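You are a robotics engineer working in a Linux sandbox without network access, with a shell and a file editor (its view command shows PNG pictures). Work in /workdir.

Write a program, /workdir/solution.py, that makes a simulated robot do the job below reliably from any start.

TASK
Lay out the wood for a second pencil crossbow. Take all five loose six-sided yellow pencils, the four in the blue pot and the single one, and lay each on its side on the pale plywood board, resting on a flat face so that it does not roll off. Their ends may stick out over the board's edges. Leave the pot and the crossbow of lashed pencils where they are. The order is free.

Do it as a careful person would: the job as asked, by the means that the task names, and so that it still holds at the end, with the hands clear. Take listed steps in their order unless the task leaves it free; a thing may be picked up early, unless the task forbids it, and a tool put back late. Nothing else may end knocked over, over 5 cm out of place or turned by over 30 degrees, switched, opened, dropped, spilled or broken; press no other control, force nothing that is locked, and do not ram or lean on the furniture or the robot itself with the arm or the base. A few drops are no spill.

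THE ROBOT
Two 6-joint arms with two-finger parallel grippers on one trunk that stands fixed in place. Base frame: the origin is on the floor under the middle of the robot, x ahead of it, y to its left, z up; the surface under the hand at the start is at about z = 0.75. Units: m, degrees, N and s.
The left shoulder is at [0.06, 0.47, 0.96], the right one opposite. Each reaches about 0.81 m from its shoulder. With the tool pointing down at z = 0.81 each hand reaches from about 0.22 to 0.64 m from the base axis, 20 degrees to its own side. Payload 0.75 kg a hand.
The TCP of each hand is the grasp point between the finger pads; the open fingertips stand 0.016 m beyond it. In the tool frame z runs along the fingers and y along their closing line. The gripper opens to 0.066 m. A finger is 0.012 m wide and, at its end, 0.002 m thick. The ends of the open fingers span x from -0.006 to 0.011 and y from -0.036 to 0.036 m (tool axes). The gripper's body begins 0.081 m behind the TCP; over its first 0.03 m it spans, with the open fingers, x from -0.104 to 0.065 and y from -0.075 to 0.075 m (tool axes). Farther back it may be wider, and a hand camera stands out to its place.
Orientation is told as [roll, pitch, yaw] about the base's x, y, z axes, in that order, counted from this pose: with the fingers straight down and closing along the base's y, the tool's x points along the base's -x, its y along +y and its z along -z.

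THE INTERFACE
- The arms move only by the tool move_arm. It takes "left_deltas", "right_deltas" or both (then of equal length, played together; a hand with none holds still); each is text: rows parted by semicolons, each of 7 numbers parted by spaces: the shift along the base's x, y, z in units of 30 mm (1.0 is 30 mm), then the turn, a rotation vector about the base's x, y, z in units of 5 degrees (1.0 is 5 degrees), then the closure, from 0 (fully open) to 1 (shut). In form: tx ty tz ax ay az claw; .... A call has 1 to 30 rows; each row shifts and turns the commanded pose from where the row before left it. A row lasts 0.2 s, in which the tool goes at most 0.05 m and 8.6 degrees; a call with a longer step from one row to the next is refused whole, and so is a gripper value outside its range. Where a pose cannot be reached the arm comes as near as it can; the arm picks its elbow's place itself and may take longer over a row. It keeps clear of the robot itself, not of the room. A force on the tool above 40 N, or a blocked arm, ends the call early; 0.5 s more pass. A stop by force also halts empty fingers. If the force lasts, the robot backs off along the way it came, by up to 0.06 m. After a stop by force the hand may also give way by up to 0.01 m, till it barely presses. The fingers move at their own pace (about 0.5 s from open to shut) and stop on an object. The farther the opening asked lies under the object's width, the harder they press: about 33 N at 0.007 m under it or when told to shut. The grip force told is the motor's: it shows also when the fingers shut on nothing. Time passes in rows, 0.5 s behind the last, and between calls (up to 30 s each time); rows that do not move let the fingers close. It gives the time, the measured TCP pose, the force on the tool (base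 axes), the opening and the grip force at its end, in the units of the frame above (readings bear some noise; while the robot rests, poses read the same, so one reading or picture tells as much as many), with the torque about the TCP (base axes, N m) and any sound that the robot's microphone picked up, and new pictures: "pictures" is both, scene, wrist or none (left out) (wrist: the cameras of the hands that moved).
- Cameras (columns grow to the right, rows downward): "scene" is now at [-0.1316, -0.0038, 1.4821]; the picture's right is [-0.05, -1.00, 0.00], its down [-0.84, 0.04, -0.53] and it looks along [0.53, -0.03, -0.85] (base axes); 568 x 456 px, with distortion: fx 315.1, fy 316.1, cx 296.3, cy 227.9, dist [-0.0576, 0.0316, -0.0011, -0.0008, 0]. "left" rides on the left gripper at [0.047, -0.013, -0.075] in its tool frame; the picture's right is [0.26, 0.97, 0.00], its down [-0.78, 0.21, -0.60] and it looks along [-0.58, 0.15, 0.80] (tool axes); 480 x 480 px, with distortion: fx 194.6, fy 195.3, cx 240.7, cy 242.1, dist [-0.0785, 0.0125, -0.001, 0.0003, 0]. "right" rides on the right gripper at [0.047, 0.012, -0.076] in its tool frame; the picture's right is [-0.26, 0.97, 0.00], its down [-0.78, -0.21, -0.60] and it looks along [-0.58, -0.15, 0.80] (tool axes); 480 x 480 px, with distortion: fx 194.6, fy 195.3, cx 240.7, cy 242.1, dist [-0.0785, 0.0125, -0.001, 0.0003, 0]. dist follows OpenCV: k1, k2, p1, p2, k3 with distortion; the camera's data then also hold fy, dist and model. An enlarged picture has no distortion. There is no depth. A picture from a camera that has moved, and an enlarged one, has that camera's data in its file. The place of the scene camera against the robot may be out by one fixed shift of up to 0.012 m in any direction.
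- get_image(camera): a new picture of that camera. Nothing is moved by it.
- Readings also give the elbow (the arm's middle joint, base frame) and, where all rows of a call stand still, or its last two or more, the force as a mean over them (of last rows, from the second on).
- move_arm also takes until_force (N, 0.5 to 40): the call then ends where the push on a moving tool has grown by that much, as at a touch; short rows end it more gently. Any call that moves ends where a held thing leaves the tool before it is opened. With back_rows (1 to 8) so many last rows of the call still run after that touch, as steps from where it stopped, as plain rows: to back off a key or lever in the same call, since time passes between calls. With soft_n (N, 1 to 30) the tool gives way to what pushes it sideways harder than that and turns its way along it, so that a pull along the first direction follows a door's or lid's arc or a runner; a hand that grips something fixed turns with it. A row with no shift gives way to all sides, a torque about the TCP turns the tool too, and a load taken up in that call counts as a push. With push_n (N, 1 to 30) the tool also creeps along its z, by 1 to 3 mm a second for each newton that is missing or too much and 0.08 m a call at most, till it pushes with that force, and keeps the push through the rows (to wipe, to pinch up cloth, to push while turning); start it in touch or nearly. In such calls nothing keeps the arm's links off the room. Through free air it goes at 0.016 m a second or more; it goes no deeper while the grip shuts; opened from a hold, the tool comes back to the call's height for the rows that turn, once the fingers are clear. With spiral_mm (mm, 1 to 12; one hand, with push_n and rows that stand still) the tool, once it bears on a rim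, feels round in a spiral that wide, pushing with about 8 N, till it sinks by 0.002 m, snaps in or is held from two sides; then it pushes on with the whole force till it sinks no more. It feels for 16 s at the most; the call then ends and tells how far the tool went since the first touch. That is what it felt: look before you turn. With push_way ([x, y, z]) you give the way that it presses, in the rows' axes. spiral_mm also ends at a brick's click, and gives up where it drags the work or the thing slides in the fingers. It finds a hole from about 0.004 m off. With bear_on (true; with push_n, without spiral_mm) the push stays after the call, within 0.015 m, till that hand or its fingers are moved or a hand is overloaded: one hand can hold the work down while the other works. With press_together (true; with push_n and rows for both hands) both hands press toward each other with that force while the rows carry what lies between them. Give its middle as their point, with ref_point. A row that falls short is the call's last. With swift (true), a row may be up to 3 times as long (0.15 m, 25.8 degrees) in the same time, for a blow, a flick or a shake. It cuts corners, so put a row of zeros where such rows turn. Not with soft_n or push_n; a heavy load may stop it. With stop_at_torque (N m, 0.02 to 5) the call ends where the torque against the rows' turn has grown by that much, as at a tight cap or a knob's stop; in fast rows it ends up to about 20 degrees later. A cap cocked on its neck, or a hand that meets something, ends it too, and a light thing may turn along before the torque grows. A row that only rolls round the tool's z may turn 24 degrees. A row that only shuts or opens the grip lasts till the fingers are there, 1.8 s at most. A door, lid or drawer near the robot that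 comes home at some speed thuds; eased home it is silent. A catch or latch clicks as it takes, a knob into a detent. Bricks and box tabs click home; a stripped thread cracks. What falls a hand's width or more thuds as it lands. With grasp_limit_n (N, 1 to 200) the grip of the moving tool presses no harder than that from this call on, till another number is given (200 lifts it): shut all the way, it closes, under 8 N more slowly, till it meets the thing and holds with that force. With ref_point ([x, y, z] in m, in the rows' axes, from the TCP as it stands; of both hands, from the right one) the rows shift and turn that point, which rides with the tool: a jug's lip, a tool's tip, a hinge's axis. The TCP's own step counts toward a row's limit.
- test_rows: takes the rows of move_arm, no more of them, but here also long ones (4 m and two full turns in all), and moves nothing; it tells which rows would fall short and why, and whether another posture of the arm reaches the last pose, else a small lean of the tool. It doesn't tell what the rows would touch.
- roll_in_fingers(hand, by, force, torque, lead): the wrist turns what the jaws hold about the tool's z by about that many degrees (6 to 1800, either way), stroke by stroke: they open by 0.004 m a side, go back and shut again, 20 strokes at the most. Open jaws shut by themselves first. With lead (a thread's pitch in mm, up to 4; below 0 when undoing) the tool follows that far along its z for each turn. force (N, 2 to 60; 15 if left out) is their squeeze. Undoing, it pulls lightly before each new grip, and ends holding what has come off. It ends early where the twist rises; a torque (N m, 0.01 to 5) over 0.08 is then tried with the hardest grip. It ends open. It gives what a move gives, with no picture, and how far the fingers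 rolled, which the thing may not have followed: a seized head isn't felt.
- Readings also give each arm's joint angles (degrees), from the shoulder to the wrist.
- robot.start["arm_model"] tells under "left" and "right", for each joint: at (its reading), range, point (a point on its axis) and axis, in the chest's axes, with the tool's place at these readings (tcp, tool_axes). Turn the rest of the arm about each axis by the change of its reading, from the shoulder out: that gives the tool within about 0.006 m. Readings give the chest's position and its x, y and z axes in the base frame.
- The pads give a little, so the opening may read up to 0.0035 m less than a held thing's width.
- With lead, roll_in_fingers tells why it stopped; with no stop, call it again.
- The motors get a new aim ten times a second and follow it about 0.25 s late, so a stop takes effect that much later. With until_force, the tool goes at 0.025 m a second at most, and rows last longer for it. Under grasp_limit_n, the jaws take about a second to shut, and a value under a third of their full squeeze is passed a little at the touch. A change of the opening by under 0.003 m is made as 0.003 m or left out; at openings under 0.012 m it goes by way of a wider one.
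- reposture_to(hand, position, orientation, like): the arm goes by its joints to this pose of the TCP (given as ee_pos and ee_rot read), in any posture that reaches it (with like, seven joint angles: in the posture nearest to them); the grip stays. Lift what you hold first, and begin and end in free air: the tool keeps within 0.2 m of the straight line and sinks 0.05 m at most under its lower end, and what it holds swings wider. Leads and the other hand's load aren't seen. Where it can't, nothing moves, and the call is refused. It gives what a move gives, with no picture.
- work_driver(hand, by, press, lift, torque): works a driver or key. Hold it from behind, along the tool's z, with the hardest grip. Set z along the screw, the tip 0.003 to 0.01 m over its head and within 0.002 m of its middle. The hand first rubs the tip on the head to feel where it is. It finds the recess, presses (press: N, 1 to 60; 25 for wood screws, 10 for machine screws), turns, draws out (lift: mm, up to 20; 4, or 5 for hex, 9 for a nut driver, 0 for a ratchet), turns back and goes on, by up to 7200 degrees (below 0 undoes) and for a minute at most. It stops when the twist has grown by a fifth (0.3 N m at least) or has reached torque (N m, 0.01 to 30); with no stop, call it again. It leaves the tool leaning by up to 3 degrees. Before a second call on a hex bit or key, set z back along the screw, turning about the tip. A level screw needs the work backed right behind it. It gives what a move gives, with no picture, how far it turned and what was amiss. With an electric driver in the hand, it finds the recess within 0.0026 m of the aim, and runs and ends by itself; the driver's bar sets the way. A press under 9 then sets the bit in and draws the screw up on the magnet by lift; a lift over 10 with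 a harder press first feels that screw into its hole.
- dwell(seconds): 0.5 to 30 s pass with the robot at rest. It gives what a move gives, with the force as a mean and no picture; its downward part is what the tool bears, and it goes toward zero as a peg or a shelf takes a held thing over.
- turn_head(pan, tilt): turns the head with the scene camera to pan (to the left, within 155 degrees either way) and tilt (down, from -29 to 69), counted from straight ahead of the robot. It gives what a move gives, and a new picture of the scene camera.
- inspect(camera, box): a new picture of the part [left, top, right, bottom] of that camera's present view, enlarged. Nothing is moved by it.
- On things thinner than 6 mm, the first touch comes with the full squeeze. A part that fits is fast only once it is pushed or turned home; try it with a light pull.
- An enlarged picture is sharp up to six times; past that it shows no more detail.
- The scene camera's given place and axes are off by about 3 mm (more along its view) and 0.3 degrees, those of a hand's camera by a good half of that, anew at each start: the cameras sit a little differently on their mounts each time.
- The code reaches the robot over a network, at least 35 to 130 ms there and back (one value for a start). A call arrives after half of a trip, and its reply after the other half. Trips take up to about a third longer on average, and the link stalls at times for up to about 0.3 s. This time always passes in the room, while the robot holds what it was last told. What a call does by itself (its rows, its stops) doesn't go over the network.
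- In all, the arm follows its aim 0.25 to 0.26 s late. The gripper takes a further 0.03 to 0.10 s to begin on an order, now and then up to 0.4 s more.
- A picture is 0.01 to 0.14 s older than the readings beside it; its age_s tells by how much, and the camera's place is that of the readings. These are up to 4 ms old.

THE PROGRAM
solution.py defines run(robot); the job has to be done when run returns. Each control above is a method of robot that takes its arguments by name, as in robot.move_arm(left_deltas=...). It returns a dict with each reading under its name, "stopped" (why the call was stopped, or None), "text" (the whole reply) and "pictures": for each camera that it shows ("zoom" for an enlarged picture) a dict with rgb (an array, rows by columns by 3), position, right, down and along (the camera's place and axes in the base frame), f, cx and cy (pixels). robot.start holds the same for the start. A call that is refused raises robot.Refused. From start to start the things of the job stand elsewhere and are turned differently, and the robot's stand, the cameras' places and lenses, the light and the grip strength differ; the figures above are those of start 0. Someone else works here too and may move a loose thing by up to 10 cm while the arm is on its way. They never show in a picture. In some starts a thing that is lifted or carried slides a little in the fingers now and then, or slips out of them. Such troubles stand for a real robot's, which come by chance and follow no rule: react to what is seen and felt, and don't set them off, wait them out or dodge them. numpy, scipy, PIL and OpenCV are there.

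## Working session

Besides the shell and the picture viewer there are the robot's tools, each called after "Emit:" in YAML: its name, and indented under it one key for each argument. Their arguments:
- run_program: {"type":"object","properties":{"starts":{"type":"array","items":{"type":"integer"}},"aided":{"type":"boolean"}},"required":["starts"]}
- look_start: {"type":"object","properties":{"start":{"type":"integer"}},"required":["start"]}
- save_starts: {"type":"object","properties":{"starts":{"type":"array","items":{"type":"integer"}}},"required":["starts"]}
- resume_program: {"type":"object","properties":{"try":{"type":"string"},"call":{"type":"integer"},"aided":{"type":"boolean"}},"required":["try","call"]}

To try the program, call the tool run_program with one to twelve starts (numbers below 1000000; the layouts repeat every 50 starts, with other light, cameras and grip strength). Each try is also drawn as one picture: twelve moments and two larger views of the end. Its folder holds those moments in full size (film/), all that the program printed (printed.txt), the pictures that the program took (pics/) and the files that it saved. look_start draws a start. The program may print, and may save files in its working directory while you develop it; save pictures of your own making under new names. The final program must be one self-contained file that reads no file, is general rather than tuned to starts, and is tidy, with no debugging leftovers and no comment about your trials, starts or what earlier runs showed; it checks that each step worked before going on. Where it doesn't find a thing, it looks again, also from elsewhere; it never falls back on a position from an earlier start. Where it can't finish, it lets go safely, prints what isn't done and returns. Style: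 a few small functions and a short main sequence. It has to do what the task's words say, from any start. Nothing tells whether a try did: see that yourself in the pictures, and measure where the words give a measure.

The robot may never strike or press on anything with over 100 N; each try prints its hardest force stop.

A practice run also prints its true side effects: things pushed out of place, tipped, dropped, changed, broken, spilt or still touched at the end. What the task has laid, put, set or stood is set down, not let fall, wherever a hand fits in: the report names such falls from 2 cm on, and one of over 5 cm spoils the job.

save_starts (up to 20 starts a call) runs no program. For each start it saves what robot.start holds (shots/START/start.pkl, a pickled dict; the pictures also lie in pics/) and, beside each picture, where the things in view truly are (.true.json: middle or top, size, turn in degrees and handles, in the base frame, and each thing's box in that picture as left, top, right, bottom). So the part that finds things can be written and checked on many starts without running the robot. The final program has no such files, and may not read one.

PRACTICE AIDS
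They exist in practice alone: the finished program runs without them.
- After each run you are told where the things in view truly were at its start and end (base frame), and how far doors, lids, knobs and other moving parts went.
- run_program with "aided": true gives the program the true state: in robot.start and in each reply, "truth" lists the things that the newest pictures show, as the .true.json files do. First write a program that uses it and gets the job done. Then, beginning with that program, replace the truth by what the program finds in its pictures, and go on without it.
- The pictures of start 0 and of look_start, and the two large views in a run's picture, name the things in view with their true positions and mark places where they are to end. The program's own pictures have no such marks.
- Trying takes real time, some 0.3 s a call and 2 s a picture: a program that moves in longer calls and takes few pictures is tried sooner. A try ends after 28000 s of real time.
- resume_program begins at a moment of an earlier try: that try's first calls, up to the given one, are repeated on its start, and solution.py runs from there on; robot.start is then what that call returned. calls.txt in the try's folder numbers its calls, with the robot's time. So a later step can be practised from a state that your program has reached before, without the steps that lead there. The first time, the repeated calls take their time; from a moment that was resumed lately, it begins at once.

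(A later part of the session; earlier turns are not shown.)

View /tmp/a.jpg

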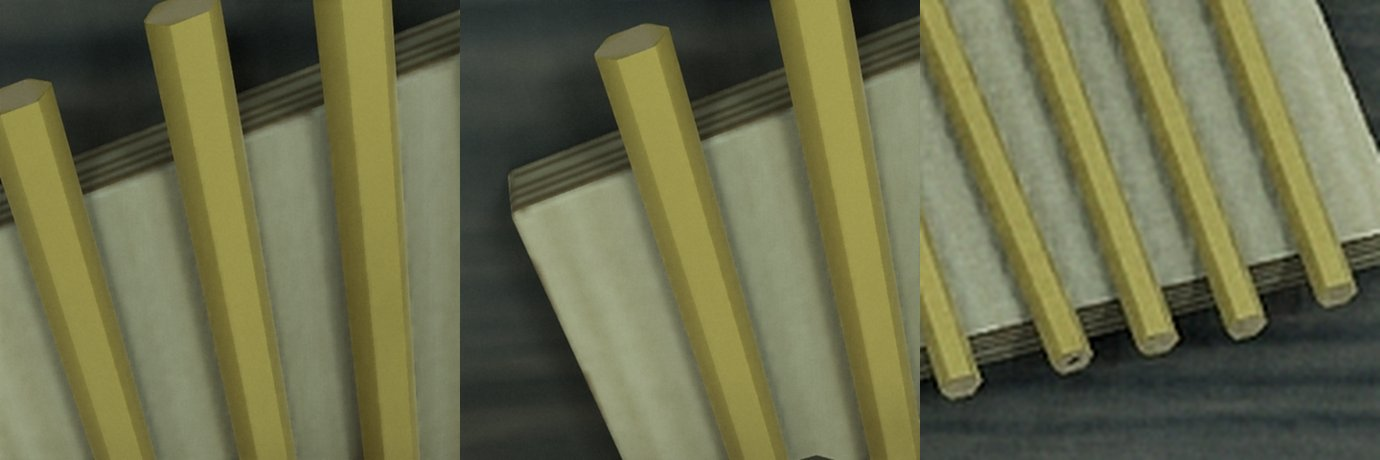

